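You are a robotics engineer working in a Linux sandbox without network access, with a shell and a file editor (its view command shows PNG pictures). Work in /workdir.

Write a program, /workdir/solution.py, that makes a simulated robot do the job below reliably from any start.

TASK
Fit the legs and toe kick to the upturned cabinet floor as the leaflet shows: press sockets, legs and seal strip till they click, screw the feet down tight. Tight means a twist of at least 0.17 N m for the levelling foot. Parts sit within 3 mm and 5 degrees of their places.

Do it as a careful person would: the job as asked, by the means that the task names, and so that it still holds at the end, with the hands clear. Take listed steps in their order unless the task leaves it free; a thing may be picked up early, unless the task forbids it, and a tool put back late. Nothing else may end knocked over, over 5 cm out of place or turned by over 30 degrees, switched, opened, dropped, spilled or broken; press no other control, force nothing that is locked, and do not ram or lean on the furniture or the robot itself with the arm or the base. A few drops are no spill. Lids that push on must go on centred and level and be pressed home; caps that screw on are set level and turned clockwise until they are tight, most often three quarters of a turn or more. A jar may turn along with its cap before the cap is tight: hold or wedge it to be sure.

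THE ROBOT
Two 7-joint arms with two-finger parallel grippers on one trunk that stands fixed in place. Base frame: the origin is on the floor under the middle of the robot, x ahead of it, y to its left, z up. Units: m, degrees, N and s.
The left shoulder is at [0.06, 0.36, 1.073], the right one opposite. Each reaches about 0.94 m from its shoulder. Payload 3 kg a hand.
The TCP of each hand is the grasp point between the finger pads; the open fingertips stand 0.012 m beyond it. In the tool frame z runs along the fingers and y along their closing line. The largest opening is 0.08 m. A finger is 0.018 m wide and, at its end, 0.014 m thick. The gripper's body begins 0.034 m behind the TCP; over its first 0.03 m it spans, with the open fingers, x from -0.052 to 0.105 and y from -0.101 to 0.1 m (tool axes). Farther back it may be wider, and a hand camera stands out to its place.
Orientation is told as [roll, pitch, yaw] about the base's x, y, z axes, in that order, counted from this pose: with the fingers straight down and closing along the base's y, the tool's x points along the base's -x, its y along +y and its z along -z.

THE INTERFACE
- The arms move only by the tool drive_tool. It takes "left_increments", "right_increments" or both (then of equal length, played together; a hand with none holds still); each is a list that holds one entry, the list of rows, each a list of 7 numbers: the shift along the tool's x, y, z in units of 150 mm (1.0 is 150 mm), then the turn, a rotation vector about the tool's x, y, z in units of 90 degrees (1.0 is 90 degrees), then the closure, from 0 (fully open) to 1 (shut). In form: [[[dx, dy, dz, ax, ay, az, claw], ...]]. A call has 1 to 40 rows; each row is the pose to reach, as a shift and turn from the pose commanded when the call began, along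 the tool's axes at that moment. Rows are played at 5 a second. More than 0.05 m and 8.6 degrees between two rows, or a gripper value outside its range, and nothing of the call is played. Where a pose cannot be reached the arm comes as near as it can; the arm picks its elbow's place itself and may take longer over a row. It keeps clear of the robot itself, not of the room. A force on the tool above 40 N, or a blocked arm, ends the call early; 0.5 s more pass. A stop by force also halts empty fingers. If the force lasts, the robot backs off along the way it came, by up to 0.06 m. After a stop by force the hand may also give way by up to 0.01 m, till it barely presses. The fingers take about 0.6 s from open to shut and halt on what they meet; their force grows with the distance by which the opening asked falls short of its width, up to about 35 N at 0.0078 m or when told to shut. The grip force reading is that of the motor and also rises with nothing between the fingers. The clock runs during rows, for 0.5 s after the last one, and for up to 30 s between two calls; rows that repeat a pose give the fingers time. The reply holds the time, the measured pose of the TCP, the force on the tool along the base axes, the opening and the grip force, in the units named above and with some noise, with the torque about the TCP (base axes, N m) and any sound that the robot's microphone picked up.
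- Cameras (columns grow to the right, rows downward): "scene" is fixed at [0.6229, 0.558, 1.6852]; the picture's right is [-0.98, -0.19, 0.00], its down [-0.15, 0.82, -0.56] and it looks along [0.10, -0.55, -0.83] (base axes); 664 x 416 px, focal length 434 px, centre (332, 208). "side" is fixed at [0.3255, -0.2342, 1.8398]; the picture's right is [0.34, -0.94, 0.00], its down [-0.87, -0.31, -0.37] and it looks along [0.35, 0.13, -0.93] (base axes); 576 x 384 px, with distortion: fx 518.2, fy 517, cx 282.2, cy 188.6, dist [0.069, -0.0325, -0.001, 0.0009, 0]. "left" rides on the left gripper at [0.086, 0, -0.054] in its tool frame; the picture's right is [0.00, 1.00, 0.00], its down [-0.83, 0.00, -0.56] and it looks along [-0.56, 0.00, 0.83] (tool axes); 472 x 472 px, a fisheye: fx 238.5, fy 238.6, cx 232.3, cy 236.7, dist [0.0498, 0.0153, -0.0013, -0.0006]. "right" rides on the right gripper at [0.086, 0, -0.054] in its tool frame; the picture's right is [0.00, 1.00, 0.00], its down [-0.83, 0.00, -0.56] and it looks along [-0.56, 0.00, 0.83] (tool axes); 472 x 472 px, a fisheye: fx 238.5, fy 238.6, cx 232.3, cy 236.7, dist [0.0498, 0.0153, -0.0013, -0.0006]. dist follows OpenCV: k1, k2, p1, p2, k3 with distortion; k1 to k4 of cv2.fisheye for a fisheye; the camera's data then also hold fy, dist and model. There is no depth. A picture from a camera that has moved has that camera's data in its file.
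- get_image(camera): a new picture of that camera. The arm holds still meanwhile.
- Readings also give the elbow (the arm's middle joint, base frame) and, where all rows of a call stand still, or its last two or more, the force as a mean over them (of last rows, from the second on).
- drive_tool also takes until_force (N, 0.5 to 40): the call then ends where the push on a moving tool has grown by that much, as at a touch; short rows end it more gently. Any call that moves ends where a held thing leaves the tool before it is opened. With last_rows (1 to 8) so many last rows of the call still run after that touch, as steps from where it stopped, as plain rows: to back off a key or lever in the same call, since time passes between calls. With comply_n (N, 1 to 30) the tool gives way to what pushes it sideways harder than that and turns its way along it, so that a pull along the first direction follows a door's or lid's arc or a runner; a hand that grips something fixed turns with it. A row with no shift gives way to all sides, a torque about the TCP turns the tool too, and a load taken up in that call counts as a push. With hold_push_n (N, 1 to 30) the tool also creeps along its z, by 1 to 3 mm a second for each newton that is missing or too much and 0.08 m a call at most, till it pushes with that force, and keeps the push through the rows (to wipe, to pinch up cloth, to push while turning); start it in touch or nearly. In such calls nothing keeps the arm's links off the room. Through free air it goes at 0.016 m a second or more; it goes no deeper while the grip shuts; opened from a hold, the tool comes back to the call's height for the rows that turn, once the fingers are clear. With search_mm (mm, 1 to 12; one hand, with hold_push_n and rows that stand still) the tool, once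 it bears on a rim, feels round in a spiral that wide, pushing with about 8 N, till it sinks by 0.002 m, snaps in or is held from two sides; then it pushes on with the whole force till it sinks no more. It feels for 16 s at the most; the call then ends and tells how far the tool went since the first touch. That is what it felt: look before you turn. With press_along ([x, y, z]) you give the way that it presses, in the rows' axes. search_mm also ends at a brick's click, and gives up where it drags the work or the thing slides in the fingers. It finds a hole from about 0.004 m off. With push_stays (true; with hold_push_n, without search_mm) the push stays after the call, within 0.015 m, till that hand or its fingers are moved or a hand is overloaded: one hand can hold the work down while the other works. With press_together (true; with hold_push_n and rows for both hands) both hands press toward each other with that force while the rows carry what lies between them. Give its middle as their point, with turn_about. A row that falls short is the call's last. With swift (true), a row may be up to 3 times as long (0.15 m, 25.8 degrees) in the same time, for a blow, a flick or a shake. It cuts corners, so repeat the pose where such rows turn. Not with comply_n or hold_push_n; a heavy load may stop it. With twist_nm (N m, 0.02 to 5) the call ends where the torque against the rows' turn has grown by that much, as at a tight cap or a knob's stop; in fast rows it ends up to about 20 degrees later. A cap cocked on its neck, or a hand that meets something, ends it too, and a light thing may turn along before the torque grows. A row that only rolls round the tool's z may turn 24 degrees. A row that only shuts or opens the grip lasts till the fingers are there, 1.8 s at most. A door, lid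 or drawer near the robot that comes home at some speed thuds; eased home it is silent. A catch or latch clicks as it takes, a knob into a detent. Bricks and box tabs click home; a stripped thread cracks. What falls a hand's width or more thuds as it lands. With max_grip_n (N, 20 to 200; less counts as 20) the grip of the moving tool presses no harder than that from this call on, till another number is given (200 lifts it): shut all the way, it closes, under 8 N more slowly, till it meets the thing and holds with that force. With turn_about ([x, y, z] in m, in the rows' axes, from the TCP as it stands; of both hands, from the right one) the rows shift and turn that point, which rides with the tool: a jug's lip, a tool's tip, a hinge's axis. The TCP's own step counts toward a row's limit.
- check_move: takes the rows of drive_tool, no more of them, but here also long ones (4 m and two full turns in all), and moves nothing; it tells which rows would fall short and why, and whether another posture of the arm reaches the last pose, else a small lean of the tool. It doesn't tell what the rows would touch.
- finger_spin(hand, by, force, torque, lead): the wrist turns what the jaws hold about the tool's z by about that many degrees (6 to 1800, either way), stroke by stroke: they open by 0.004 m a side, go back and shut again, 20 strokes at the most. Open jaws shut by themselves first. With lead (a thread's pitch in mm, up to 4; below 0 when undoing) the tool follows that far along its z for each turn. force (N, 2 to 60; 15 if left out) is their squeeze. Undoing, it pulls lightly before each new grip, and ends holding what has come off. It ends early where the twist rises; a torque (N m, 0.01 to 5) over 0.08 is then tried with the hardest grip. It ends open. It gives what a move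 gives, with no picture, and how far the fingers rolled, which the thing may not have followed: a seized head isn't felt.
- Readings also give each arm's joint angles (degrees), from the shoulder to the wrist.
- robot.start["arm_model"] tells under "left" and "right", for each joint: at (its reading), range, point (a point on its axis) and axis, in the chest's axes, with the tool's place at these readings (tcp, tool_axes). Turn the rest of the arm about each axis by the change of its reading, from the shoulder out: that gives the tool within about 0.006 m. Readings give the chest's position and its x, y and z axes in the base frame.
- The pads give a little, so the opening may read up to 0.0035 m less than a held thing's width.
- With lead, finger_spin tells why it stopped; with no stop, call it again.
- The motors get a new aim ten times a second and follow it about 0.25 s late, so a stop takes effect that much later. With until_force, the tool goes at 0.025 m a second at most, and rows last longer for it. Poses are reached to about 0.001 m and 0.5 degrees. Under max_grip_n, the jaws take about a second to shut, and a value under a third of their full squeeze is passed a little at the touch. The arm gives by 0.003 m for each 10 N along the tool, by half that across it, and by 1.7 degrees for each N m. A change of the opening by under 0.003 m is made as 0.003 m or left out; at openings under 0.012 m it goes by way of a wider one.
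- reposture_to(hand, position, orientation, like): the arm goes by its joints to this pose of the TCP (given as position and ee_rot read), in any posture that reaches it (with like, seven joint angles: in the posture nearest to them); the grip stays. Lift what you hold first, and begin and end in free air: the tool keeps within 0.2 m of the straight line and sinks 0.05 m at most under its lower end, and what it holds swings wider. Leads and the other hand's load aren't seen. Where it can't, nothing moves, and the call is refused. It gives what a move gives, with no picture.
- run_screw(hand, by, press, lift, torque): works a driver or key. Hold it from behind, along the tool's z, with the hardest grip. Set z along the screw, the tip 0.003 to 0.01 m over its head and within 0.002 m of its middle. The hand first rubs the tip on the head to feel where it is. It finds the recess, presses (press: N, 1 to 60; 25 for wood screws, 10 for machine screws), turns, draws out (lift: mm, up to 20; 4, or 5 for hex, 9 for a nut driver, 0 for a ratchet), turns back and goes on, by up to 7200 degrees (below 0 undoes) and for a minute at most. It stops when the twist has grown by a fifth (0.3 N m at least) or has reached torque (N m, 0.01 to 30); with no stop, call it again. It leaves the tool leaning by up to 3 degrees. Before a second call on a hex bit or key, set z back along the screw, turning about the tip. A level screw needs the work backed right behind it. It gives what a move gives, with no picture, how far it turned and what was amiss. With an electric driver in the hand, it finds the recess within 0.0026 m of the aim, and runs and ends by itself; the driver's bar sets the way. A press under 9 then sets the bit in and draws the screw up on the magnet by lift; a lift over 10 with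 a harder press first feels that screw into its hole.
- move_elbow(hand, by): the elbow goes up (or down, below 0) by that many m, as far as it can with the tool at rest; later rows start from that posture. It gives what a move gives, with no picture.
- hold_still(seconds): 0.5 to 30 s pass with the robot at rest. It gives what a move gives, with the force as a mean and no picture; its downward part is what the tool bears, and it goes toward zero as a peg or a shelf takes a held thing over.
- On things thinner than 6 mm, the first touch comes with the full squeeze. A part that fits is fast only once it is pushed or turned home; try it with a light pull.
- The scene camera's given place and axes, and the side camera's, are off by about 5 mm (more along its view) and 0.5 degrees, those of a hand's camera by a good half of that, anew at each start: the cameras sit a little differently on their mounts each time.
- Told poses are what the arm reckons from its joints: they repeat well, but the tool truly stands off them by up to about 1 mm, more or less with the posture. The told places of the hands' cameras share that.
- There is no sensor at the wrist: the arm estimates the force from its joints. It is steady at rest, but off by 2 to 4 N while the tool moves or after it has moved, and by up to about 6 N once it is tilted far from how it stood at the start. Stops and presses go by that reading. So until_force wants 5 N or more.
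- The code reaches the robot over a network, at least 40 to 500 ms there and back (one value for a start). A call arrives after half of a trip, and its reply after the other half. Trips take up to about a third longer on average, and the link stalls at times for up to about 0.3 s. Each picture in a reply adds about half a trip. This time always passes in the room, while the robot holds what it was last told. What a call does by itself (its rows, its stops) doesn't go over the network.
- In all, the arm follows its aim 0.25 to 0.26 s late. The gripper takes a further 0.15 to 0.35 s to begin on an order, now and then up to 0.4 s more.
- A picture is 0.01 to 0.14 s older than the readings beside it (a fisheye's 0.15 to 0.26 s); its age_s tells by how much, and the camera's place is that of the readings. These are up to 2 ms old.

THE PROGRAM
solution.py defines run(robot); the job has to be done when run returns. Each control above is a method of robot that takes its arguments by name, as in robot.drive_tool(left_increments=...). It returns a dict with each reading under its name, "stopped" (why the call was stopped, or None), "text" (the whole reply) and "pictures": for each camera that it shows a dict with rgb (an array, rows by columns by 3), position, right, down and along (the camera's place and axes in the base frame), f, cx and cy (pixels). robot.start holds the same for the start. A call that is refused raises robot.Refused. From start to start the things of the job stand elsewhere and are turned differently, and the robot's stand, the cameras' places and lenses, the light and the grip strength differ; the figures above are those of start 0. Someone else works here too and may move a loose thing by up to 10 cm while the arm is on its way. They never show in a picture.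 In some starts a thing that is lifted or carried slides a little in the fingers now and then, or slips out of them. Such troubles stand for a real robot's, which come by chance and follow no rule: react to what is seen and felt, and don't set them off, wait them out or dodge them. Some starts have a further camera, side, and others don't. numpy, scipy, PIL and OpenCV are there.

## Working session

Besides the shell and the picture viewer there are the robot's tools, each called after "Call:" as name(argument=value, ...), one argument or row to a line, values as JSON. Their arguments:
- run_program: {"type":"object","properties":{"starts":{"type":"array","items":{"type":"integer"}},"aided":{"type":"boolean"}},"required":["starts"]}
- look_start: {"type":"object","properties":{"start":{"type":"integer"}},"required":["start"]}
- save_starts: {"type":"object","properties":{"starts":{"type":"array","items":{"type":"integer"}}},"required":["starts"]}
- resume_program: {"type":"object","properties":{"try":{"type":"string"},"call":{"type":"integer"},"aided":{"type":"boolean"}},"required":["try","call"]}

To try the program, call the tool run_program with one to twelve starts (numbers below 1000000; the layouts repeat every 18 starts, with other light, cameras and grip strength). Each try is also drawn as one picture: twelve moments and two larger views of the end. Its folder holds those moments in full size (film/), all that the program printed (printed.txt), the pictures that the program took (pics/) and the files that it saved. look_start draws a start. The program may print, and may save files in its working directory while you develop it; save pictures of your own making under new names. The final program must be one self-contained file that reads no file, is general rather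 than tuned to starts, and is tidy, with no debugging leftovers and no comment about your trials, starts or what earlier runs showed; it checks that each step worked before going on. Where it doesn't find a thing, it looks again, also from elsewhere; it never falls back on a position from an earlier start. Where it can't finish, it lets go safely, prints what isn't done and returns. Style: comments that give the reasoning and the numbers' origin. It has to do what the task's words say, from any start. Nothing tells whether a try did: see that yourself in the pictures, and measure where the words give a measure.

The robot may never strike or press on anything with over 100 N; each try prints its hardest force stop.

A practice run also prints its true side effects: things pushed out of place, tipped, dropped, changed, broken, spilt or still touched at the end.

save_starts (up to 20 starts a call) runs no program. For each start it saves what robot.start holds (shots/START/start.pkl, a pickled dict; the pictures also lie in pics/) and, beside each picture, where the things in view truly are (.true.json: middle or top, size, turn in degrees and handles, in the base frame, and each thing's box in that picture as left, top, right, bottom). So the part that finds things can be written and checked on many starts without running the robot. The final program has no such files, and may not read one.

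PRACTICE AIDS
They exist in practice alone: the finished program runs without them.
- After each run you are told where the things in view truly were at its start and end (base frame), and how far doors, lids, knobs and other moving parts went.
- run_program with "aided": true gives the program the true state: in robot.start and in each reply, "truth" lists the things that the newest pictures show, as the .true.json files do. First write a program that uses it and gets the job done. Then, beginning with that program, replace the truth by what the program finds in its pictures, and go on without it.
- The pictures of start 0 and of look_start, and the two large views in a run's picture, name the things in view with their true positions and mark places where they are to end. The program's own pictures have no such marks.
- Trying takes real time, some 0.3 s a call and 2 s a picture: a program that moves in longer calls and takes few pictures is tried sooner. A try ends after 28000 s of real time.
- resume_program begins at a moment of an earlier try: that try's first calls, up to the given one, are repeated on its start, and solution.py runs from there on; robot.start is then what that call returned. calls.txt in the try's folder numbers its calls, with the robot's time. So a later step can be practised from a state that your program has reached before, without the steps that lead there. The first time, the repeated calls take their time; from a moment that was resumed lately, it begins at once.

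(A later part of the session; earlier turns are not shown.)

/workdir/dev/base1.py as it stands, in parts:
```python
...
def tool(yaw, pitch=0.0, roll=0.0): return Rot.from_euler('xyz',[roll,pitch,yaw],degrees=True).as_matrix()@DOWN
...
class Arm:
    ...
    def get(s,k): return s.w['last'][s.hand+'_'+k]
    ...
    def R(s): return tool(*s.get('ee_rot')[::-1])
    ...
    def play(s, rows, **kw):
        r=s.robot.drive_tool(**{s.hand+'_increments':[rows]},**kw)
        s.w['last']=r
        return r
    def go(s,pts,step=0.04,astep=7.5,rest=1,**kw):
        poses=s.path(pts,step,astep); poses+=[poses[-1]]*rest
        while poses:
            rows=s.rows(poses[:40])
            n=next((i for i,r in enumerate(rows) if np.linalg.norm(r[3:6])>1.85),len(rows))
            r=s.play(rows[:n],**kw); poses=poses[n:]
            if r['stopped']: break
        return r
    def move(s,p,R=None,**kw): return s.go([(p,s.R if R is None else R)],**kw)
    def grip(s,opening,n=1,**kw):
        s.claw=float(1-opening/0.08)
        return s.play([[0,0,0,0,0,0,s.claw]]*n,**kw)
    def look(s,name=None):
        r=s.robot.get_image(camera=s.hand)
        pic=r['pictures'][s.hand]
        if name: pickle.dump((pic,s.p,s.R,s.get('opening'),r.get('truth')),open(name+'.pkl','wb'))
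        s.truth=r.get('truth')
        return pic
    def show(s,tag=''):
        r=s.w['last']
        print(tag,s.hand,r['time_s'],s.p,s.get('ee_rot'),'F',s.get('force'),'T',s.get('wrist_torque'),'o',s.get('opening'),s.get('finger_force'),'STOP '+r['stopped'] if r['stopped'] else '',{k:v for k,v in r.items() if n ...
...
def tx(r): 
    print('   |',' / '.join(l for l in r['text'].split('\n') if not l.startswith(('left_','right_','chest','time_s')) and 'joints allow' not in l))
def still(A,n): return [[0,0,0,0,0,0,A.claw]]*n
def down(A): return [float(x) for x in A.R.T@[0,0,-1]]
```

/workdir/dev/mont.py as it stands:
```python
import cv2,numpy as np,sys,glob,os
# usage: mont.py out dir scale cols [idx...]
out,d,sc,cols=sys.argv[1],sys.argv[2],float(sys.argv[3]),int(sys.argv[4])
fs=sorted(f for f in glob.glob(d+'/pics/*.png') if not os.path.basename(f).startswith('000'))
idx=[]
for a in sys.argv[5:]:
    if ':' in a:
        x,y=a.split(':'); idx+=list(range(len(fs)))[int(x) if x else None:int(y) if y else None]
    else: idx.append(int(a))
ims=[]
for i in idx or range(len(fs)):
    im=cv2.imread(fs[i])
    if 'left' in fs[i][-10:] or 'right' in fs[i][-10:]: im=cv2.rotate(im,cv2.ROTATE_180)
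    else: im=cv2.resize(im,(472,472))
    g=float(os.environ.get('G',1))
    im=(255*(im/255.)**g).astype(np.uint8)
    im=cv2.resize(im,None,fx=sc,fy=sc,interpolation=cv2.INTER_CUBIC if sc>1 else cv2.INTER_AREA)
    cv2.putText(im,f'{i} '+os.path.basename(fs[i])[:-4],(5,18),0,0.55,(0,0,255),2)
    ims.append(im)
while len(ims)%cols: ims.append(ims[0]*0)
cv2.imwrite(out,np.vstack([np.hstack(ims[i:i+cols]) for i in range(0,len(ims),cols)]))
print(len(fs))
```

```bash
cd /workdir/dev; cat > e8.py <<'EOF'
def run(robot):
    w={'last':robot.start}
    L=Arm(robot,'left',w); Rr=Arm(robot,'right',w)
    L.grip(0.06); L.move(L.p+[0,0,0.1])
    for c,y,t in (([0.811,0.249,0.736],162,[0.6435,-0.1825,0.738]),):
        a=np.array([np.cos(np.radians(y)),np.sin(np.radians(y)),0]); g=np.array(c)-0.021*a; t=np.array(t)
        L.grip(0.055)
        L.go([(g+[0,0,0.15],tool(y)),(g+[0,0,0.05],tool(y))]); L.look()
        L.move(g+[0,0,0.002],step=0.01); L.grip(0,2); L.show('grip')
        if L.get('opening')<0.02: return
        H=np.array([0.60,-0.02,0.93]); a=np.array([0,-0.707,0.707])
        Rr.move(H+a*0.12,tool(90,-60))
        L.go([(g+[0,0,0.12],L.R),(H+[0,0.1,0],tool(-90,-45)),(H,tool(-90,-45))])
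        Rr.move(H+a*0.036+[0,0,0],step=0.01)
        Rr.grip(0,2)
        L.grip(0.06); L.go([(H-L.R[:,2]*0.06,L.R),([0.6,0.25,0.98],tool(-30))])
        Rr.move(t+[0,0,0.11],tool(20,-15))
        Rr.move(t+[0,0,0.087])
        r=Rr.play(still(Rr,10),hold_push_n=30,press_along=down(Rr),search_mm=4); Rr.show('p30'); tx(r)
        Rr.grip(0.06); Rr.move(t+[0,0,0.17])
    # toe kick
    g=np.array([0.692,-0.389+0.025-0.0015,0.80])
    Rr.grip(0.04); Rr.go([(g+[0,0,0.12],tool(0)),(g+[0,0,0.03],tool(0))]); Rr.look(); print([t for t in Rr.truth if 'toe' in t['name']])
    Rr.move(g+[0,0,-0.015],step=0.01); Rr.grip(0,2); Rr.show('grip')
    Rr.move(g+[0,0,0.095],step=0.02); Rr.show('lift'); Rr.look()
    t=np.array([0.643-0.038,-0.0875,0.738+0.065])
    Rr.move(t+[0,0,0.09],tool(90.5),step=0.025,astep=5); Rr.look(); print(Rr.get('joint angles'));print([t for t in Rr.truth if 'toe' in t['name'] or 'leg' in t['name']])
    Rr.move(t+[0,0,0.042],step=0.01); Rr.look(); Rr.show('over')
    for i in range(12):
        r=Rr.play([[0,0,0.004/0.15,0,0,0,Rr.claw]]); Rr.show(f'd{i}')
        if Rr.get('force')[2]>12: break
    Rr.look()
    r=Rr.play(still(Rr,10),hold_push_n=15); Rr.show('p15')
    Rr.look()
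    Rr.grip(0.035); Rr.move(t+[0,0,0.1]); Rr.look()
EOF
cat base1.py e8.py > ../solution.py
```

```text
(no output)
```

Call:
resume_program(
  try="runs/007_start0",
  call=57,
  aided=true,
)

```text
start 0: the program ran to its end; ended at 114 s after 8 calls; force stops 0; side effects: none; picture: runs/010_start0/film.png
truly, at the start (base frame, m): toe kick board middle [0.692, -0.389, 0.76], turned 180.0 degrees; leg socket middle [0.612, 0.118, 0.74], turned 137.0 degrees; leg socket middle [0.781, 0.343, 0.74], turned -28.0 degrees; leg socket middle [0.708, 0.124, 0.74], turned 65.0 degrees; leg socket middle [0.925, 0.328, 0.74], turned -129.0 degrees; cabinet leg middle [0.706, 0.285, 0.736], turned -97.0 degrees; cabinet leg middle [0.811, 0.249, 0.736], turned 162.0 degrees; cabinet leg middle [0.917, 0.25, 0.736], turned 176.0 degrees; cabinet leg middle [0.606, 0.234, 0.736], turned 99.0 degrees; levelling foot middle [0.583, -0.266, 0.736], turned -176.0 degrees; levelling foot middle [0.652, -0.294, 0.736], turned -93.0 degrees; levelling foot middle [0.784, -0.295, 0.736], turned 34.0 degrees; levelling foot middle [0.891, -0.347, 0.736], turned -23.0 degrees; floor seal strip middle [0.7, -0.488, 0.73], turned 171.0 degrees; cabinet floor panel middle [0.688, -0.085, 0.729], turned -90.0 degrees
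truly, at the end (base frame, m): toe kick board middle [0.692, -0.389, 0.76], turned 180.0 degrees; leg socket middle [0.642, 0.009, 0.748], turned 180.0 degrees; leg socket middle [0.781, 0.343, 0.74], turned -28.0 degrees; leg socket middle [0.643, -0.181, 0.748], turned 89.0 degrees; leg socket middle [0.925, 0.328, 0.74], turned -129.0 degrees; cabinet leg middle [0.706, 0.285, 0.736], turned -97.0 degrees; cabinet leg middle [0.762, 0.172, 0.736], turned -71.0 degrees; cabinet leg middle [0.917, 0.25, 0.736], turned 176.0 degrees; cabinet leg middle [0.642, 0.009, 0.783], turned 20.0 degrees; levelling foot middle [0.583, -0.266, 0.736], turned -176.0 degrees; levelling foot middle [0.652, -0.294, 0.736], turned -93.0 degrees; levelling foot middle [0.784, -0.295, 0.736], turned 34.0 degrees; levelling foot middle [0.891, -0.347, 0.736], turned -23.0 degrees; floor seal strip middle [0.7, -0.488, 0.73], turned 171.0 degrees; cabinet floor panel middle [0.688, -0.086, 0.729], turned -90.0 degrees; press-in bumper middle [0.878, 0.453, 0.735], turned -90.0 degrees
grip left 113.6 [0.8315 0.2427 0.7378] [0.1, -0.2, 162.0] F [-1.0, 0.5, 0.0] T [-0.11, -0.18, 0.15] o 0.0 27.0
```

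```bash
cd /workdir/dev; sed -i 's/(\[0.811,0.249,0.736\],162,/([0.706,0.285,0.736],-97,/' e8.py; cat base1.py e8.py > ../solution.py; tail -3 ../runs/010_start0/calls.txt
```

```text
63 110.4 s get_image
64 112.2 s drive_tool
65 113.6 s drive_tool
```

Call:
resume_program(
  try="runs/010_start0",
  call=63,
  aided=true,
)

```text
start 0: the program ran to its end; ended at 185 s after 47 calls; force stops 0; side effects: none; picture: runs/011_start0/film.png
truly, at the start (base frame, m): toe kick board middle [0.692, -0.389, 0.76], turned 180.0 degrees; leg socket middle [0.612, 0.118, 0.74], turned 137.0 degrees; leg socket middle [0.781, 0.343, 0.74], turned -28.0 degrees; leg socket middle [0.708, 0.124, 0.74], turned 65.0 degrees; leg socket middle [0.925, 0.328, 0.74], turned -129.0 degrees; cabinet leg middle [0.706, 0.285, 0.736], turned -97.0 degrees; cabinet leg middle [0.811, 0.249, 0.736], turned 162.0 degrees; cabinet leg middle [0.917, 0.25, 0.736], turned 176.0 degrees; cabinet leg middle [0.606, 0.234, 0.736], turned 99.0 degrees; levelling foot middle [0.583, -0.266, 0.736], turned -176.0 degrees; levelling foot middle [0.652, -0.294, 0.736], turned -93.0 degrees; levelling foot middle [0.784, -0.295, 0.736], turned 34.0 degrees; levelling foot middle [0.891, -0.347, 0.736], turned -23.0 degrees; floor seal strip middle [0.7, -0.488, 0.73], turned 171.0 degrees; cabinet floor panel middle [0.688, -0.085, 0.729], turned -90.0 degrees
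truly, at the end (base frame, m): toe kick board middle [0.63, -0.087, 0.778], turned -90.0 degrees; leg socket middle [0.643, 0.009, 0.748], turned 180.0 degrees; leg socket middle [0.781, 0.343, 0.74], turned -28.0 degrees; leg socket middle [0.643, -0.181, 0.748], turned 89.0 degrees; leg socket middle [0.925, 0.328, 0.74], turned -129.0 degrees; cabinet leg middle [0.643, -0.181, 0.783], turned 20.0 degrees; cabinet leg middle [0.762, 0.172, 0.736], turned -71.0 degrees; cabinet leg middle [0.917, 0.25, 0.736], turned 176.0 degrees; cabinet leg middle [0.643, 0.009, 0.783], turned 20.0 degrees; levelling foot middle [0.583, -0.266, 0.736], turned -176.0 degrees; levelling foot middle [0.652, -0.294, 0.736], turned -93.0 degrees; levelling foot middle [0.784, -0.295, 0.736], turned 34.0 degrees; levelling foot middle [0.891, -0.347, 0.736], turned -23.0 degrees; floor seal strip middle [0.7, -0.488, 0.73], turned 171.0 degrees; cabinet floor panel middle [0.688, -0.086, 0.729], turned -90.0 degrees; door plank middle [0.655, 0.428, 0.732], turned 0.0 degrees
72, 0.76]}, {'name': 'leg socket', 'centre': [0.643, -0.181, 0.748], 'size': [0.052, 0.052, 0.04], 'yaw': 89.0, 'tilt': 0, 'foot_top_z': [0.728, 0.768]}, {'name': 'leg socket', 'centre': [0.925, 0.328, 0.74], 'size': [0.052, 0.052, 0.04], 'yaw': -129.0, 'tilt': 0, 'foot_top_z': [0.72, 0.76]}, {'name': 'cabinet leg', 'centre': [0.643, -0.181, 0.783], 'size': [0.032, 0.032, 0.074], 'yaw': 20.0, 'tilt': 0, 'foot_top_z': [0.746, 0.82]}, {'name': 'cabinet leg', 'centre': [0.762, 0.172, 0.736], 'size': [0.032, 0.032, 0.074], 'yaw': -71.0, 'tilt': 90, 'foot_top_z': [0.715, 0.757]}, {'name': 'cabinet leg', 'centre': [0.917, 0.25, 0.736], 'size': [0.032, 0.032, 0.074], 'yaw': 176.0, 'tilt': 90, 'foot_top_z': [0.72, 0.752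]}, {'name': 'cabinet leg', 'centre': [0.643, 0.009, 0.783], 'size': [0.032, 0.032, 0.074], 'yaw': 20.0, 'tilt': 0, 'foot_top_z': [0.746, 0.82]}]
over right 169.3 [ 0.6045 -0.0873  0.8444] [-0.1, 0.0, 90.4] F [-1.2, 1.4, -1.2] T [-0.33, -0.23, 0.21] o 0.016 34.7  
d0 right 170.2 [ 0.6047 -0.0872  0.8408] [-0.1, 0.0, 90.4] F [-0.7, 0.1, -3.1] T [-0.16, -0.26, 0.3] o 0.016 35.0  
d1 right 171.0 [ 0.6048 -0.0872  0.8366] [-0.1, 0.0, 90.4] F [-0.4, -1.2, -2.2] T [-0.02, -0.23, 0.35] o 0.016 35.4  
d2 right 171.8 [ 0.6051 -0.0869  0.8329] [-0.1, 0.0, 90.4] F [-1.6, 0.5, -1.6] T [-0.13, -0.36, 0.24] o 0.016 35.8  
d3 right 172.6 [ 0.6051 -0.0872  0.8293] [-0.1, 0.0, 90.2] F [-0.3, 0.7, -3.5] T [-0.14, -0.45, 0.18] o 0.016 35.4  
d4 right 173.3 [ 0.6054 -0.0869  0.8251] [-0.1, 0.1, 90.2] F [0.5, 1.0, -1.5] T [-0.25, -0.28, 0.17] o 0.016 34.7  
d5 right 174.1 [ 0.605  -0.0869  0.8213] [-0.2, -0.1, 90.0] F [1.1, 0.1, -2.2] T [0.03, -0.33, 0.04] o 0.016 35.1  
d6 right 174.9 [ 0.6052 -0.087   0.8171] [-0.1, 0.1, 90.2] F [0.7, 0.8, -1.8] T [-0.11, -0.38, 0.13] o 0.016 35.3  
d7 right 175.7 [ 0.6049 -0.0866  0.8134] [-0.1, 0.0, 90.2] F [0.8, 0.3, -1.3] T [-0.16, -0.13, 0.27] o 0.016 35.0  
d8 right 176.4 [ 0.6053 -0.0871  0.8091] [-0.1, 0.0, 90.3] F [0.3, 1.6, -1.2] T [-0.14, -0.24, 0.23] o 0.016 35.0  
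d9 right 177.2 [ 0.6047 -0.087   0.8054] [-0.2, -0.1, 90.1] F [2.5, 1.7, -0.5] T [-0.13, -0.15, 0.15] o 0.016 35.6  
d10 right 178.0 [ 0.6051 -0.0869  0.8038] [-0.2, 0.1, 90.2] F [1.7, 1.6, 4.9] T [-0.43, -0.13, 0.16] o 0.016 34.8  
d11 right 178.8 [ 0.6052 -0.0869  0.8038] [-0.2, 0.1, 90.2] F [0.0, 0.3, 12.3] T [-0.42, 0.01, 0.14] o 0.016 35.3  
p15 right 181.5 [ 0.6052 -0.0868  0.8038] [-0.2, -0.1, 90.2] F [-0.5, -0.3, 11.8] T [0.09, 0.0, 0.34] o 0.016 34.5
```

```bash
cd /workdir/dev; G=0.7 python3 mont.py ../v/a.png ../runs/011_start0 1.0 3 1:; tail -3 ../runs/011_start0/calls.txt; grep -v "^\[" ../runs/011_start0/printed.txt | cut -c1-250 | head
```

```text
9
108 183.2 s drive_tool
109 184.6 s drive_tool
110 184.7 s get_image
grip left 121.8 [0.7078 0.3067 0.7379] [0.1, -0.1, -97.1] F [-1.5, 0.0, -0.9] T [-0.1, -0.14, 0.1] o 0.0304 34.8  
p30 right 151.1 [ 0.6462 -0.1805  0.7962] [0.2, -15.8, 19.8] F [-4.2, -1.1, 3.6] T [-0.03, -0.02, 0.26] o 0.032 34.6 STOP stopped in row 10 (right hand): it sank and bears again, or is held from two sides; the commanded pose is now the measured one {
   | the right tool went since the first touch: [0.002, 0.002, -0.0223] / heard: snap / stopped in row 10 (right hand): it sank and bears again, or is held from two sides; the commanded pose is now the measured one
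grip right 160.5 [ 0.6922 -0.3654  0.7859] [0.0, 0.1, 0.0] F [-0.4, 1.2, 2.0] T [-0.13, -0.04, 0.29] o 0.016 35.1  
lift right 162.5 [ 0.6911 -0.3657  0.8942] [0.0, 0.2, 0.0] F [-1.4, -0.2, -4.1] T [-0.17, -0.21, 0.18] o 0.016 35.1  
over right 169.3 [ 0.6045 -0.0873  0.8444] [-0.1, 0.0, 90.4] F [-1.2, 1.4, -1.2] T [-0.33, -0.23, 0.21] o 0.016 34.7  
d0 right 170.2 [ 0.6047 -0.0872  0.8408] [-0.1, 0.0, 90.4] F [-0.7, 0.1, -3.1] T [-0.16, -0.26, 0.3] o 0.016 35.0  
d1 right 171.0 [ 0.6048 -0.0872  0.8366] [-0.1, 0.0, 90.4] F [-0.4, -1.2, -2.2] T [-0.02, -0.23, 0.35] o 0.016 35.4  
d2 right 171.8 [ 0.6051 -0.0869  0.8329] [-0.1, 0.0, 90.4] F [-1.6, 0.5, -1.6] T [-0.13, -0.36, 0.24] o 0.016 35.8  
d3 right 172.6 [ 0.6051 -0.0872  0.8293] [-0.1, 0.0, 90.2] F [-0.3, 0.7, -3.5] T [-0.14, -0.45, 0.18] o 0.016 35.4  
```

View /workdir/v/a.png

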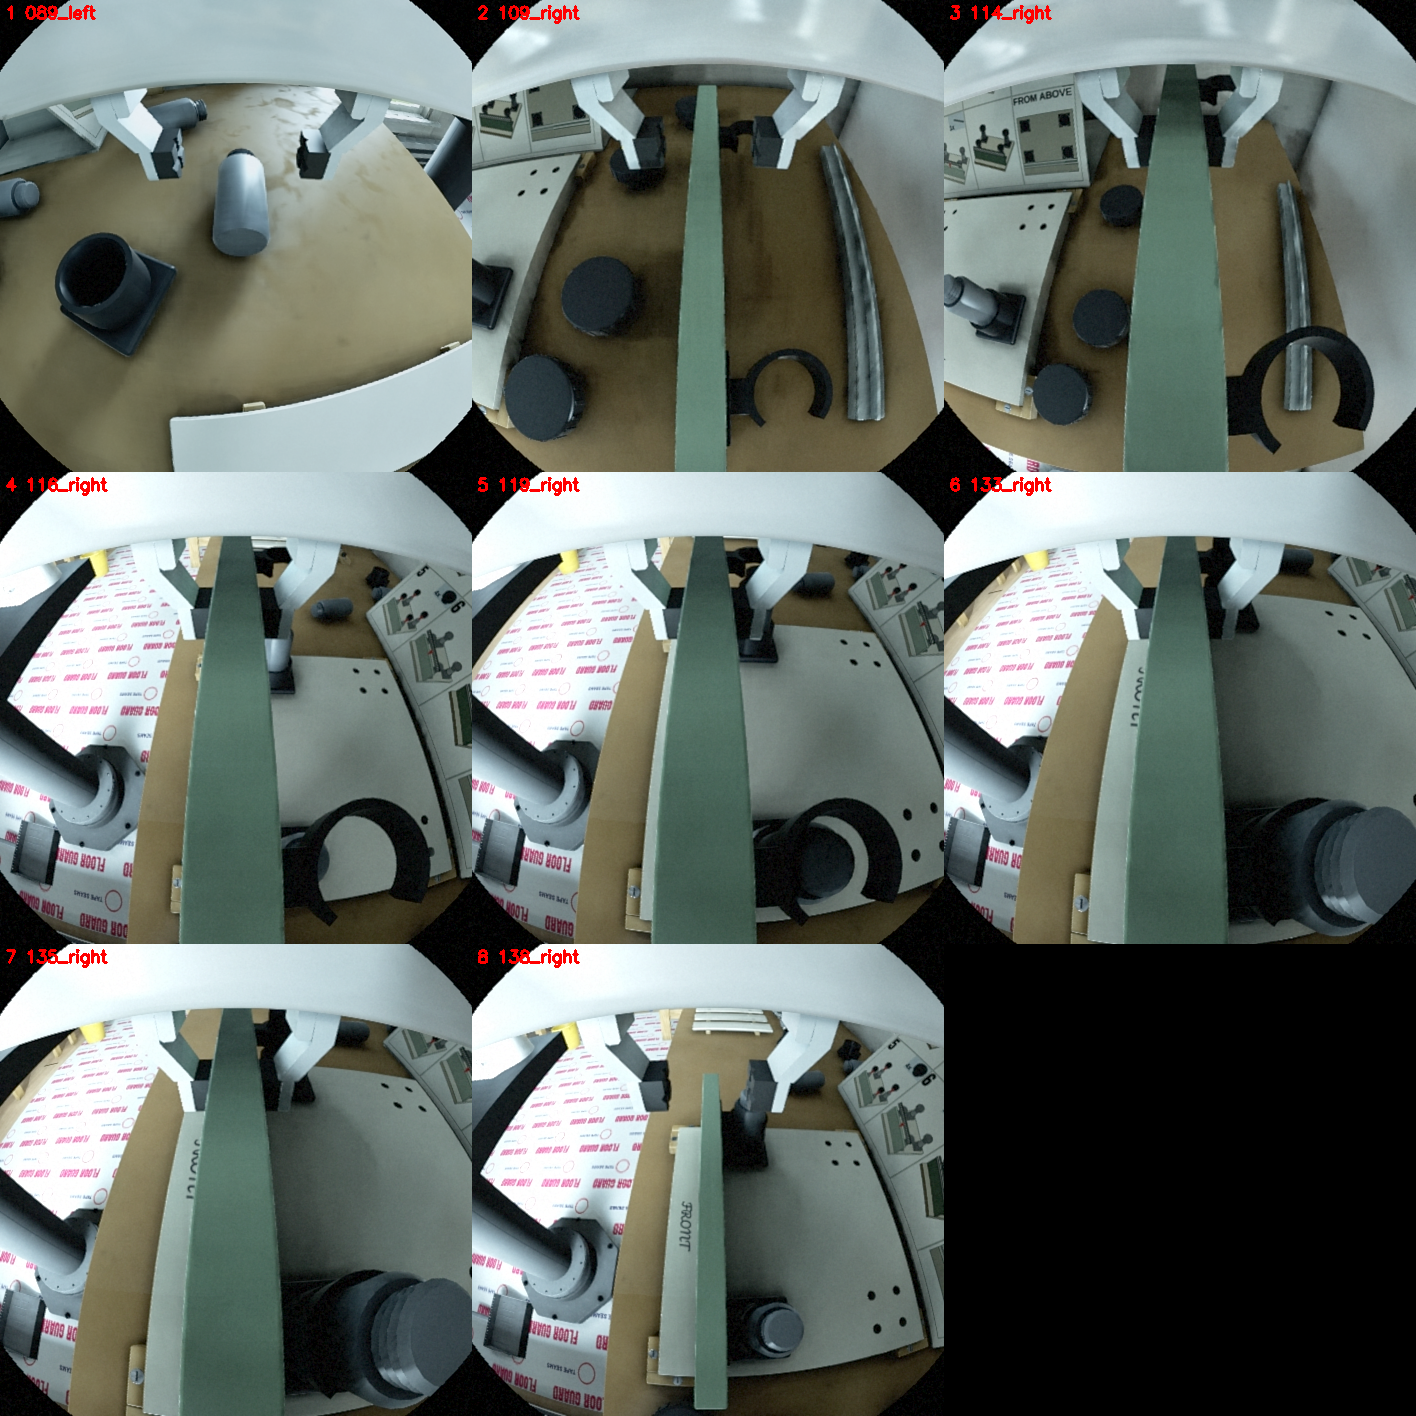

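View /workdir/runs/011_start0/film.png

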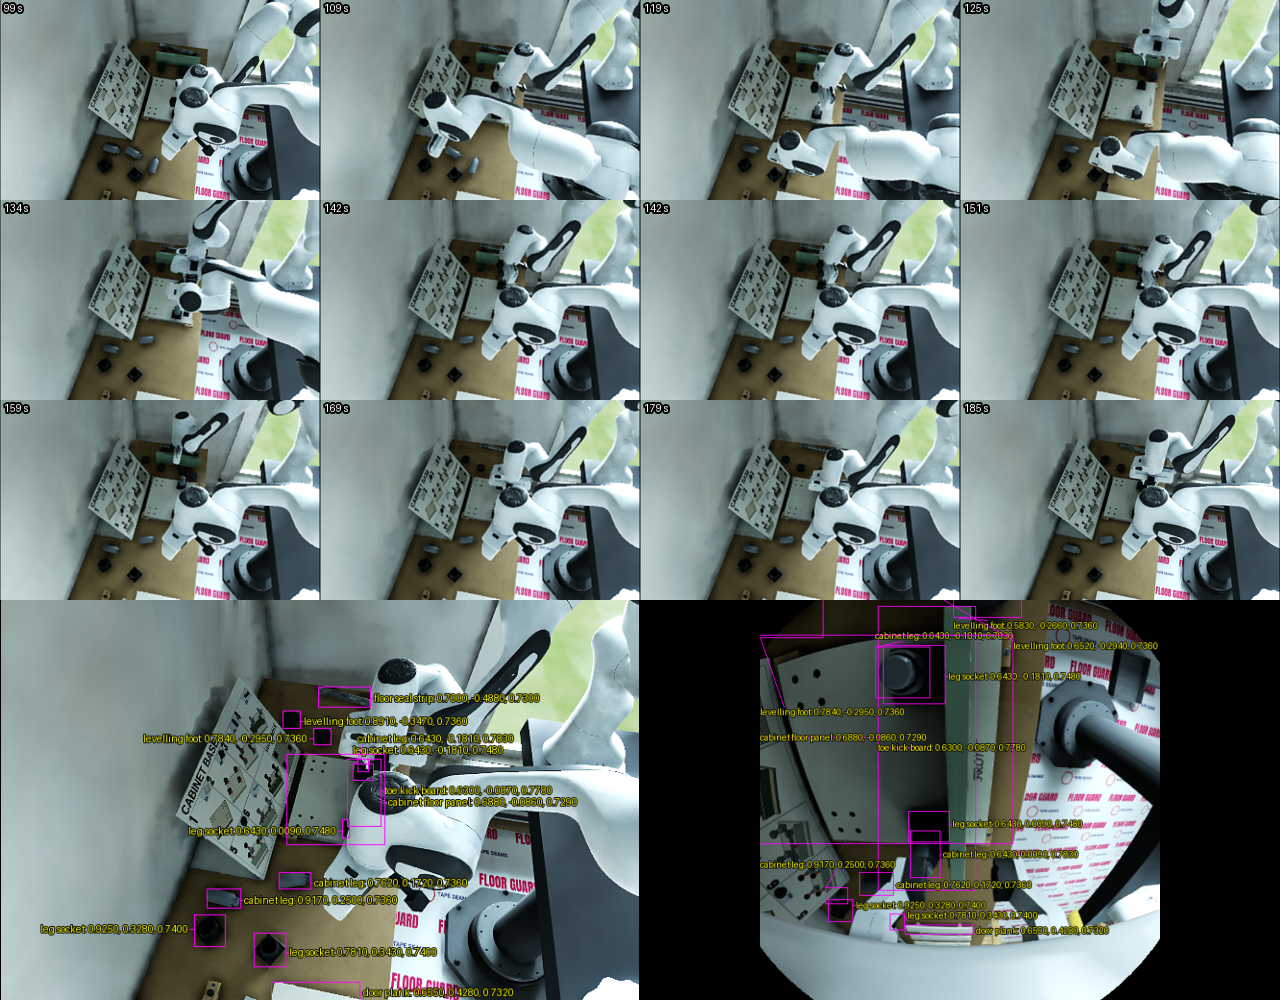

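```bash
cd /workdir/dev; cat > e9.py <<'EOF'
def tr(A,name):
    print([(t['centre'],t['yaw'],t['tilt']) for t in A.truth if name in t['name']])
def run(robot):
    w={'last':robot.start}
    r=robot.hold_still(seconds=0.5); w['last']=r
    L=Arm(robot,'left',w); Rr=Arm(robot,'right',w)
    g=np.array([0.583,-0.2675,0.75])
    Rr.grip(0.068); Rr.go([(g+[0,0,0.17],tool(90)),(g+[0,0,0.05],tool(90))]); Rr.look(); tr(Rr,'foot')
    Rr.move(g,step=0.01); Rr.grip(0,2); Rr.show('grip')
    t=np.array([0.6435,-0.1825,0.82+0.03])
    Rr.go([(g+[0,0,0.13],tool(90)),(t+[0,0,0.02],tool(190))],step=0.025); Rr.look()
    Rr.move(t+[0,0,0.004]); Rr.look(); Rr.show('over')
    Rr.move(t+[0,0,-0.016],until_force=5,step=0.002); Rr.show('touch'); Rr.look(); tr(Rr,'foot')
    for i in range(14):
        r=Rr.play([[0,0,0,0,0,a/90,Rr.claw] for a in (5,10,15,20,20)],hold_push_n=6,twist_nm=0.2); Rr.show(f't{i}')
        if r['stopped']: break
    Rr.look(); tr(Rr,'foot')
EOF
cat base1.py e9.py > ../solution.py
```

```text
(no output)
```

Call:
resume_program(
  try="runs/011_start0",
  call=110,
  aided=true,
)

```text
start 0: the program ran to its end; ended at 222 s after 24 calls; force stops 1, the hardest at 44 N; side effects: none; picture: runs/012_start0/film.png
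truly, at the start (base frame, m): toe kick board middle [0.692, -0.389, 0.76], turned 180.0 degrees; leg socket middle [0.612, 0.118, 0.74], turned 137.0 degrees; leg socket middle [0.781, 0.343, 0.74], turned -28.0 degrees; leg socket middle [0.708, 0.124, 0.74], turned 65.0 degrees; leg socket middle [0.925, 0.328, 0.74], turned -129.0 degrees; cabinet leg middle [0.706, 0.285, 0.736], turned -97.0 degrees; cabinet leg middle [0.811, 0.249, 0.736], turned 162.0 degrees; cabinet leg middle [0.917, 0.25, 0.736], turned 176.0 degrees; cabinet leg middle [0.606, 0.234, 0.736], turned 99.0 degrees; levelling foot middle [0.583, -0.266, 0.736], turned -176.0 degrees; levelling foot middle [0.652, -0.294, 0.736], turned -93.0 degrees; levelling foot middle [0.784, -0.295, 0.736], turned 34.0 degrees; levelling foot middle [0.891, -0.347, 0.736], turned -23.0 degrees; floor seal strip middle [0.7, -0.488, 0.73], turned 171.0 degrees; cabinet floor panel middle [0.688, -0.085, 0.729], turned -90.0 degrees
truly, at the end (base frame, m): toe kick board middle [0.63, -0.086, 0.778], turned -90.0 degrees; leg socket middle [0.643, 0.009, 0.748], turned 180.0 degrees; leg socket middle [0.781, 0.343, 0.74], turned -28.0 degrees; leg socket middle [0.643, -0.181, 0.748], turned 89.0 degrees; leg socket middle [0.925, 0.328, 0.74], turned -129.0 degrees; cabinet leg middle [0.643, -0.181, 0.783], turned 20.0 degrees; cabinet leg middle [0.762, 0.172, 0.736], turned -71.0 degrees; cabinet leg middle [0.917, 0.25, 0.736], turned 176.0 degrees; cabinet leg middle [0.643, 0.009, 0.783], turned 20.0 degrees; levelling foot middle [0.583, -0.266, 0.736], turned -176.0 degrees; levelling foot middle [0.652, -0.294, 0.736], turned -93.0 degrees; levelling foot middle [0.784, -0.295, 0.736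], turned 34.0 degrees; levelling foot middle [0.891, -0.347, 0.736], turned -23.0 degrees; floor seal strip middle [0.7, -0.488, 0.73], turned 171.0 degrees; cabinet floor panel middle [0.688, -0.086, 0.729], turned -90.0 degrees; door plank middle [0.655, 0.428, 0.732], turned 0.0 degrees
3] o 0.0 27.3  {'stops so far': '1, the hardest at 44 N'}
over right 199.0 [ 0.6434 -0.182   0.8544] [0.0, -0.2, -170.2] F [-0.7, 0.8, -0.2] T [-0.21, -0.15, 0.19] o 0.0 27.3  {'stops so far': '1, the hardest at 44 N'}
touch right 202.1 [ 0.6435 -0.183   0.8342] [0.0, -0.2, -170.2] F [-1.1, 1.6, 0.3] T [-0.37, -0.31, 0.34] o 0.0 27.1  {'stops so far': '1, the hardest at 44 N'}
[([0.583, -0.266, 0.736], -176.0, 0), ([0.652, -0.294, 0.736], -93.0, 0), ([0.784, -0.295, 0.736], 34.0, 0), ([0.891, -0.347, 0.736], -23.0, 0)]
t0 right 203.8 [ 0.6444 -0.1822  0.8334] [-0.2, 0.1, 169.6] F [-1.9, 1.3, 4.7] T [-0.21, -0.39, 0.21] o 0.0 27.9  {'stops so far': '1, the hardest at 44 N'}
t1 right 205.8 [ 0.6447 -0.1822  0.8334] [-0.1, 0.0, 149.8] F [-1.2, 1.4, 4.0] T [-0.3, -0.31, 0.35] o 0.0 27.3  {'stops so far': '1, the hardest at 44 N'}
t2 right 207.3 [ 0.6448 -0.1824  0.8334] [0.1, 0.1, 129.6] F [-1.9, 1.6, 5.6] T [-0.26, -0.36, 0.19] o 0.0 27.4  {'stops so far': '1, the hardest at 44 N'}
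t3 right 208.9 [ 0.6451 -0.1827  0.8334] [0.1, 0.0, 109.5] F [-0.5, -0.5, 4.9] T [0.01, -0.19, 0.11] o 0.0 27.3  {'stops so far': '1, the hardest at 44 N'}
t4 right 211.3 [ 0.6451 -0.1823  0.8334] [-0.2, -0.1, 89.7] F [-1.5, -0.5, 7.6] T [0.04, -0.25, 0.25] o 0.0 26.8  {'stops so far': '1, the hardest at 44 N'}
t5 right 212.9 [ 0.6452 -0.1826  0.8334] [0.0, -0.2, 69.7] F [0.2, 1.8, 4.7] T [-0.26, -0.31, 0.14] o 0.0 27.0  {'stops so far': '1, the hardest at 44 N'}
t6 right 214.5 [ 0.6441 -0.1825  0.8334] [0.1, 0.1, 49.9] F [0.6, 1.9, 3.6] T [-0.12, -0.03, 0.27] o 0.0 27.2  {'stops so far': '1, the hardest at 44 N'}
t7 right 216.1 [ 0.6445 -0.1821  0.8333] [0.1, -0.2, 29.7] F [-1.7, 2.3, 4.9] T [-0.34, -0.24, 0.13] o 0.0 26.7  {'stops so far': '1, the hardest at 44 N'}
t8 right 218.0 [ 0.6444 -0.1821  0.8333] [0.0, 0.1, 9.8] F [-0.8, 1.7, 6.2] T [-0.11, -0.16, 0.26] o 0.0 27.6  {'stops so far': '1, the hardest at 44 N'}
t9 right 220.0 [ 0.6443 -0.1822  0.8333] [-0.1, 0.1, -10.4] F [-1.6, 0.2, 6.5] T [-0.15, -0.46, 0.15] o 0.0 27.5  {'stops so far': '1, the hardest at 44 N'}
t10 right 222.1 [ 0.644  -0.1824  0.8333] [0.1, 0.2, -30.1] F [-0.8, 2.3, 0.2] T [-0.25, -0.21, 0.35] o 0.0 27.0 STOP stopped in row 5 (right hand): the torque grew by the amount asked; the commanded pose is now the measured one {'stops so far': '1, the hardest at 44 N'}
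[([0.583, -0.266, 0.736], -176.0, 0), ([0.652, -0.294, 0.736], -93.0, 0), ([0.784, -0.295, 0.736], 34.0, 0), ([0.891, -0.347, 0.736], -23.0, 0)]
```

```bash
cd /workdir/dev; cut -c1-330 ../runs/012_start0/printed.txt | head -4; G=0.7 python3 mont.py ../v/a.png ../runs/012_start0 1.0 3 ; cat ../runs/012_start0/calls.txt | tail -26 | head -8
```

```text
[([0.583, -0.266, 0.736], -176.0, 0), ([0.652, -0.294, 0.736], -93.0, 0), ([0.784, -0.295, 0.736], 34.0, 0), ([0.891, -0.347, 0.736], -23.0, 0)]
grip right 193.1 [ 0.5885 -0.2658  0.7712] [-2.8, -2.4, 91.3] F [-1.2, 2.9, 2.5] T [-0.32, -0.25, 0.13] o 0.0 27.3  {'stops so far': '1, the hardest at 44 N'}
over right 199.0 [ 0.6434 -0.182   0.8544] [0.0, -0.2, -170.2] F [-0.7, 0.8, -0.2] T [-0.21, -0.15, 0.19] o 0.0 27.3  {'stops so far': '1, the hardest at 44 N'}
touch right 202.1 [ 0.6435 -0.183   0.8342] [0.0, -0.2, -170.2] F [-1.1, 1.6, 0.3] T [-0.37, -0.31, 0.34] o 0.0 27.1  {'stops so far': '1, the hardest at 44 N'}
6
109 184.6 s drive_tool
110 184.7 s get_image
111 185.8 s hold_still
112 187.0 s drive_tool
113 189.4 s drive_tool
114 189.4 s get_image
115 191.3 s drive_tool
116 193.1 s drive_tool
```

View /workdir/v/a.png

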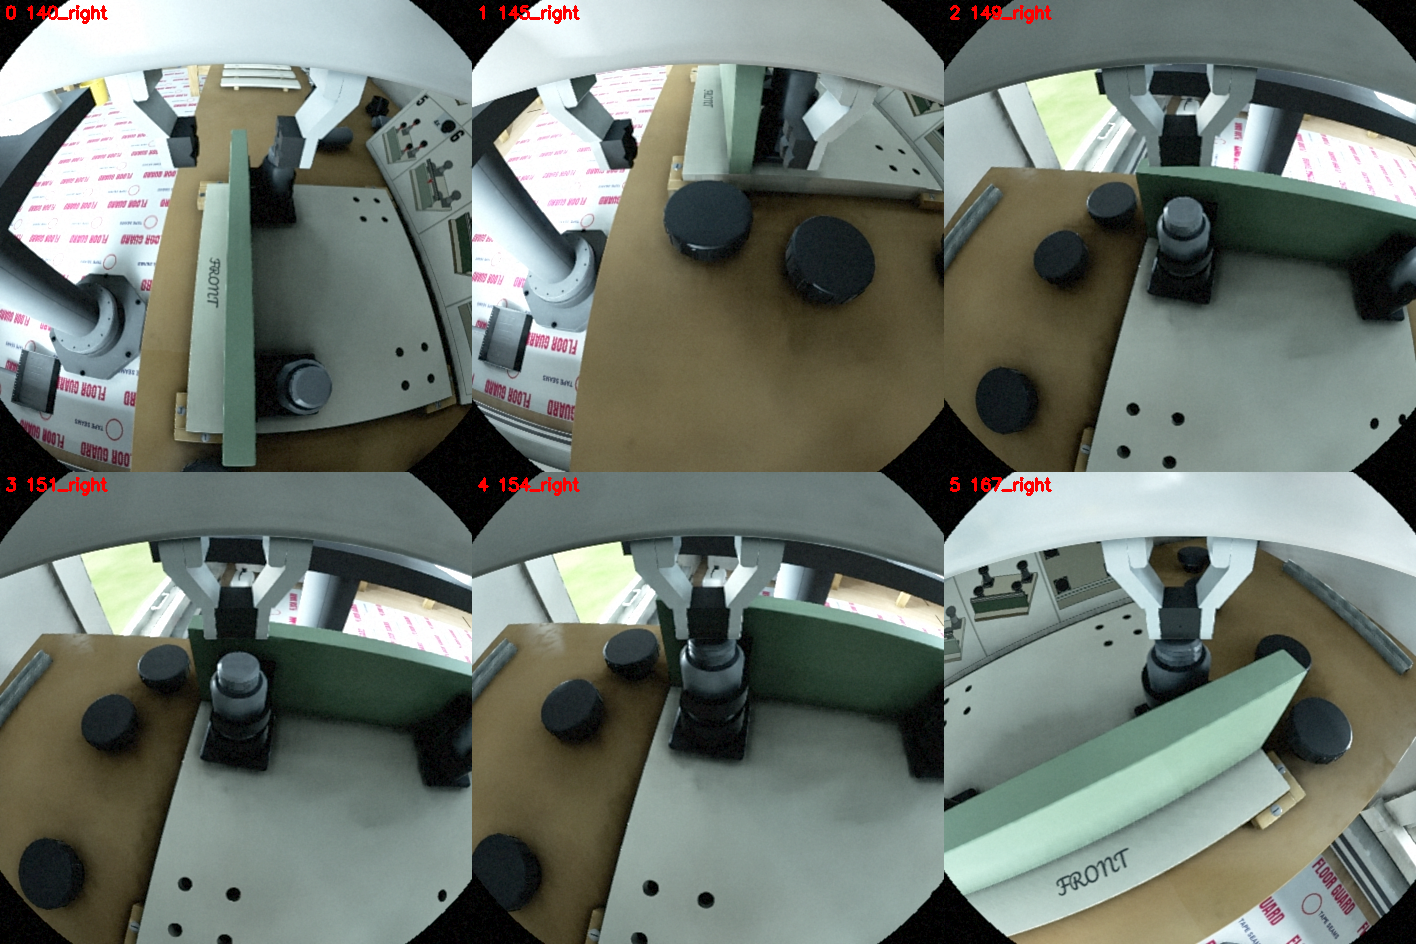

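```bash
cd /workdir/dev; sed -i 's/g=np.array(\[0.583,-0.2675,0.75\])/g=np.array([0.784,-0.2965,0.75])/' e9.py; cat base1.py e9.py > ../solution.py
```

```text
(no output)
```

Call:
resume_program(
  try="runs/011_start0",
  call=110,
  aided=true,
)

```text
start 0: the program ran to its end; ended at 206 s after 15 calls; force stops 0; side effects: cl foot3 is still touched; picture: runs/013_start0/film.png
truly, at the start (base frame, m): toe kick board middle [0.692, -0.389, 0.76], turned 180.0 degrees; leg socket middle [0.612, 0.118, 0.74], turned 137.0 degrees; leg socket middle [0.781, 0.343, 0.74], turned -28.0 degrees; leg socket middle [0.708, 0.124, 0.74], turned 65.0 degrees; leg socket middle [0.925, 0.328, 0.74], turned -129.0 degrees; cabinet leg middle [0.706, 0.285, 0.736], turned -97.0 degrees; cabinet leg middle [0.811, 0.249, 0.736], turned 162.0 degrees; cabinet leg middle [0.917, 0.25, 0.736], turned 176.0 degrees; cabinet leg middle [0.606, 0.234, 0.736], turned 99.0 degrees; levelling foot middle [0.583, -0.266, 0.736], turned -176.0 degrees; levelling foot middle [0.652, -0.294, 0.736], turned -93.0 degrees; levelling foot middle [0.784, -0.295, 0.736], turned 34.0 degrees; levelling foot middle [0.891, -0.347, 0.736], turned -23.0 degrees; floor seal strip middle [0.7, -0.488, 0.73], turned 171.0 degrees; cabinet floor panel middle [0.688, -0.085, 0.729], turned -90.0 degrees
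truly, at the end (base frame, m): toe kick board middle [0.63, -0.086, 0.778], turned -90.0 degrees; leg socket middle [0.643, 0.009, 0.748], turned 180.0 degrees; leg socket middle [0.781, 0.343, 0.74], turned -28.0 degrees; leg socket middle [0.643, -0.181, 0.748], turned 89.0 degrees; leg socket middle [0.925, 0.328, 0.74], turned -129.0 degrees; cabinet leg middle [0.643, -0.181, 0.783], turned 20.0 degrees; cabinet leg middle [0.762, 0.172, 0.736], turned -71.0 degrees; cabinet leg middle [0.917, 0.25, 0.736], turned 176.0 degrees; cabinet leg middle [0.643, 0.009, 0.783], turned 20.0 degrees; levelling foot middle [0.583, -0.266, 0.736], turned -176.0 degrees; levelling foot middle [0.652, -0.294, 0.736], turned -93.0 degrees; levelling foot middle [0.643, -0.181, 0.833], turned 95.0 degrees; levelling foot middle [0.891, -0.347, 0.736], turned -23.0 degrees; floor seal strip middle [0.7, -0.488, 0.73], turned 171.0 degrees; cabinet floor panel middle [0.688, -0.086, 0.729], turned -90.0 degrees; door plank middle [0.655, 0.428, 0.732], turned 0.0 degrees
[([0.583, -0.266, 0.736], -176.0, 0), ([0.652, -0.294, 0.736], -93.0, 0), ([0.784, -0.295, 0.736], 34.0, 0), ([0.891, -0.347, 0.736], -23.0, 0)]
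grip right 193.7 [ 0.7833 -0.2963  0.7502] [-0.1, 0.0, 90.3] F [-0.6, 1.1, 0.3] T [-0.3, -0.21, 0.2] o 0.0491 35.0  
over right 199.9 [ 0.6431 -0.1833  0.8542] [-0.1, -0.2, -170.0] F [-0.4, 1.0, 0.8] T [-0.24, -0.2, 0.22] o 0.0491 34.7  
touch right 201.7 [ 0.6433 -0.1818  0.8474] [-0.2, -0.2, -170.0] F [-0.3, 4.5, 0.9] T [-0.31, -0.22, 0.23] o 0.0491 34.9 STOP stopped in row 5 (right hand): the force on the tool changed by as much as was asked; the commanded pose now lies on the row's line, as far along as the tool got 
[([0.583, -0.266, 0.736], -176.0, 0), ([0.652, -0.294, 0.736], -93.0, 0), ([0.643, -0.181, 0.833], 133.0, 0), ([0.891, -0.347, 0.736], -23.0, 0)]
t0 right 203.4 [ 0.6436 -0.1818  0.8472] [-0.1, -0.4, 170.2] F [-5.1, 1.7, 7.1] T [-0.08, -0.25, 0.13] o 0.0491 35.1  
t1 right 205.6 [ 0.6435 -0.1818  0.8471] [0.0, -0.3, 151.6] F [-2.4, 2.5, -1.5] T [-0.21, -0.31, 0.31] o 0.0491 34.8 STOP stopped in row 5 (right hand): the torque grew by the amount asked; the commanded pose is now the measured one 
[([0.583, -0.266, 0.736], -176.0, 0), ([0.652, -0.294, 0.736], -93.0, 0), ([0.643, -0.181, 0.833], 95.0, 0), ([0.891, -0.347, 0.736], -23.0, 0)]
```

```bash
cd /workdir/dev; cat > e10.py <<'EOF'
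def tr(A,name):
    print([(t['centre'],t['yaw'],t['tilt']) for t in A.truth if name in t['name'] and t['centre'][2]>0.75])
def run(robot):
    w={'last':robot.start}
    r=robot.hold_still(seconds=0.5); w['last']=r
    L=Arm(robot,'left',w); Rr=Arm(robot,'right',w); Rr.claw=1
    for i in range(7):
        r=Rr.play([[0,0,0,0,0,a/90,Rr.claw] for a in (5,10,15,20,25,30,30,30)],hold_push_n=6,twist_nm=0.6); Rr.show(f't{i}')
        if r['stopped']: break
    Rr.look(); tr(Rr,'foot')
    for i in range(4):
        r=robot.finger_spin(hand='right',by=180,force=30,torque=0.25,lead=2); w['last']=r; Rr.show('spin'); tx(r)
        Rr.look(); tr(Rr,'foot'); tr(Rr,'cabinet leg')
EOF
cat base1.py e10.py > ../solution.py; tail -2 ../runs/013_start0/calls.txt
```

```text
124 205.6 s drive_tool
125 205.7 s get_image
```

Call:
resume_program(
  try="runs/013_start0",
  call=125,
  aided=true,
)

```text
start 0: the program ran to its end; ended at 295 s after 17 calls; force stops 0; side effects: none; picture: runs/014_start0/film.png
truly, at the start (base frame, m): toe kick board middle [0.692, -0.389, 0.76], turned 180.0 degrees; leg socket middle [0.612, 0.118, 0.74], turned 137.0 degrees; leg socket middle [0.781, 0.343, 0.74], turned -28.0 degrees; leg socket middle [0.708, 0.124, 0.74], turned 65.0 degrees; leg socket middle [0.925, 0.328, 0.74], turned -129.0 degrees; cabinet leg middle [0.706, 0.285, 0.736], turned -97.0 degrees; cabinet leg middle [0.811, 0.249, 0.736], turned 162.0 degrees; cabinet leg middle [0.917, 0.25, 0.736], turned 176.0 degrees; cabinet leg middle [0.606, 0.234, 0.736], turned 99.0 degrees; levelling foot middle [0.583, -0.266, 0.736], turned -176.0 degrees; levelling foot middle [0.652, -0.294, 0.736], turned -93.0 degrees; levelling foot middle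 [0.784, -0.295, 0.736], turned 34.0 degrees; levelling foot middle [0.891, -0.347, 0.736], turned -23.0 degrees; floor seal strip middle [0.7, -0.488, 0.73], turned 171.0 degrees; cabinet floor panel middle [0.688, -0.085, 0.729], turned -90.0 degrees
truly, at the end (base frame, m): toe kick board middle [0.629, -0.087, 0.778], turned -90.0 degrees; leg socket middle [0.643, 0.009, 0.748], turned 180.0 degrees; leg socket middle [0.781, 0.343, 0.74], turned -28.0 degrees; leg socket middle [0.642, -0.181, 0.748], turned 89.0 degrees; leg socket middle [0.925, 0.328, 0.74], turned -129.0 degrees; cabinet leg middle [0.642, -0.181, 0.783], turned 20.0 degrees; cabinet leg middle [0.762, 0.172, 0.736], turned -71.0 degrees; cabinet leg middle [0.917, 0.25, 0.736], turned 176.0 degrees; cabinet leg middle [0.643, 0.009, 0.783], turned 20.0 degrees; levelling foot middle [0.583, -0.266, 0.736], turned -176.0 degrees; levelling foot middle [0.652, -0.294, 0.736], turned -93.0 degrees; levelling foot middle [0.642, -0.181, 0.825], turned -114.0 degrees; levelling foot middle [0.891, -0.347, 0.736], turned -23.0 degrees; floor seal strip middle [0.7, -0.488, 0.73], turned 171.0 degrees; cabinet floor panel middle [0.688, -0.086, 0.729], turned -90.0 degrees; door plank middle [0.655, 0.428, 0.732], turned 0.0 degrees
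t0 right 209.0 [ 0.6435 -0.1818  0.8469] [0.0, -0.3, 122.0] F [-2.8, 0.1, 4.7] T [-0.19, -0.18, 0.31] o 0.0491 34.9  
t1 right 211.2 [ 0.6434 -0.1818  0.8467] [0.1, -0.2, 92.0] F [-5.1, -0.6, 7.2] T [0.05, -0.47, 0.23] o 0.0491 34.5  
t2 right 213.3 [ 0.6435 -0.1818  0.8464] [0.1, 0.0, 61.8] F [-2.8, 0.1, 4.9] T [-0.18, -0.26, 0.29] o 0.0491 34.8  
t3 right 215.5 [ 0.6434 -0.1817  0.8462] [0.0, 0.1, 32.1] F [-4.5, 2.2, 6.7] T [-0.48, -0.26, 0.27] o 0.0491 34.8  
t4 right 217.7 [ 0.6433 -0.1815  0.846 ] [0.0, 0.1, 1.8] F [-2.2, 0.0, 4.4] T [-0.27, 0.05, 0.25] o 0.0491 35.2  
t5 right 220.3 [ 0.6431 -0.1812  0.8456] [0.0, 0.1, -28.2] F [-2.8, 1.8, 5.4] T [-0.36, -0.17, 0.29] o 0.0491 35.0  
t6 right 222.5 [ 0.6432 -0.1813  0.8453] [0.0, 0.3, -58.2] F [-2.6, 3.7, 3.1] T [-0.29, -0.14, 0.35] o 0.0491 35.2  
[([0.643, -0.181, 0.831], -115.0, 0)]
spin right 239.7 [ 0.6435 -0.1814  0.8449] [-0.1, 0.4, -58.1] F [-0.9, 1.0, -1.3] T [-0.21, -0.24, 0.12] o 0.0745 0.0  {'fingers rolled': 180.0, 'strokes': 2}
   | fingers rolled: 180.0 / strokes: 2
[([0.643, -0.181, 0.83], 66.0, 0)]
[([0.643, -0.181, 0.783], 20.0, 0), ([0.643, 0.009, 0.783], 20.0, 0)]
spin right 257.9 [ 0.6434 -0.1814  0.8434] [0.4, 0.5, -58.0] F [-1.8, 0.1, -0.7] T [-0.08, -0.23, 0.08] o 0.0745 0.1  {'fingers rolled': 180.0, 'strokes': 2}
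   | fingers rolled: 180.0 / strokes: 2
[([0.642, -0.181, 0.828], -114.0, 0)]
[([0.642, -0.181, 0.783], 20.0, 0), ([0.643, 0.009, 0.783], 20.0, 0)]
spin right 276.3 [ 0.6434 -0.1816  0.842 ] [0.5, 0.6, -58.0] F [-0.5, 1.1, -0.5] T [-0.22, -0.2, 0.19] o 0.0745 0.0  {'fingers rolled': 180.0, 'strokes': 2}
   | fingers rolled: 180.0 / strokes: 2
[([0.642, -0.181, 0.827], 66.0, 0)]
[([0.642, -0.181, 0.783], 20.0, 0), ([0.643, 0.009, 0.783], 20.0, 0)]
spin right 294.6 [ 0.6427 -0.1815  0.8411] [1.0, 0.5, -58.3] F [-0.1, 1.1, -0.8] T [-0.12, -0.2, 0.11] o 0.0745 0.1  {'fingers rolled': 180.0, 'strokes': 2}
   | fingers rolled: 180.0 / strokes: 2
[([0.642, -0.181, 0.825], -114.0, 0)]
[([0.642, -0.181, 0.783], 20.0, 0), ([0.643, 0.009, 0.783], 20.0, 0)]
```

```bash
cd /workdir/dev; cat > e11.py <<'EOF'
def tr(A,name):
    print([(t['centre'],t['yaw'],t['tilt']) for t in A.truth if name in t['name'] and t['centre'][2]>0.75])
def run(robot):
    w={'last':robot.start}
    r=robot.hold_still(seconds=0.5); w['last']=r
    L=Arm(robot,'left',w); Rr=Arm(robot,'right',w)
    Rr.move([0.6432,-0.1815,0.841],tool(180)); Rr.grip(0,2); Rr.show('grip')
    for i in range(16):
        r=Rr.play([[0,0,0,0,0,a/90,Rr.claw] for a in (5,10,15,15,15)],hold_push_n=4); Rr.show(f't{i}')
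        if abs(Rr.get('wrist_torque')[2])>0.55 or 'heard' in r: Rr.look(); tr(Rr,'foot'); tr(Rr,'cabinet leg')
        if r['stopped']: break
    Rr.look(); tr(Rr,'foot');tr(Rr,'cabinet leg')
EOF
cat base1.py e11.py > ../solution.py; tail -2 ../runs/014_start0/calls.txt
```

```text
141 294.6 s finger_spin
142 294.6 s get_image
```

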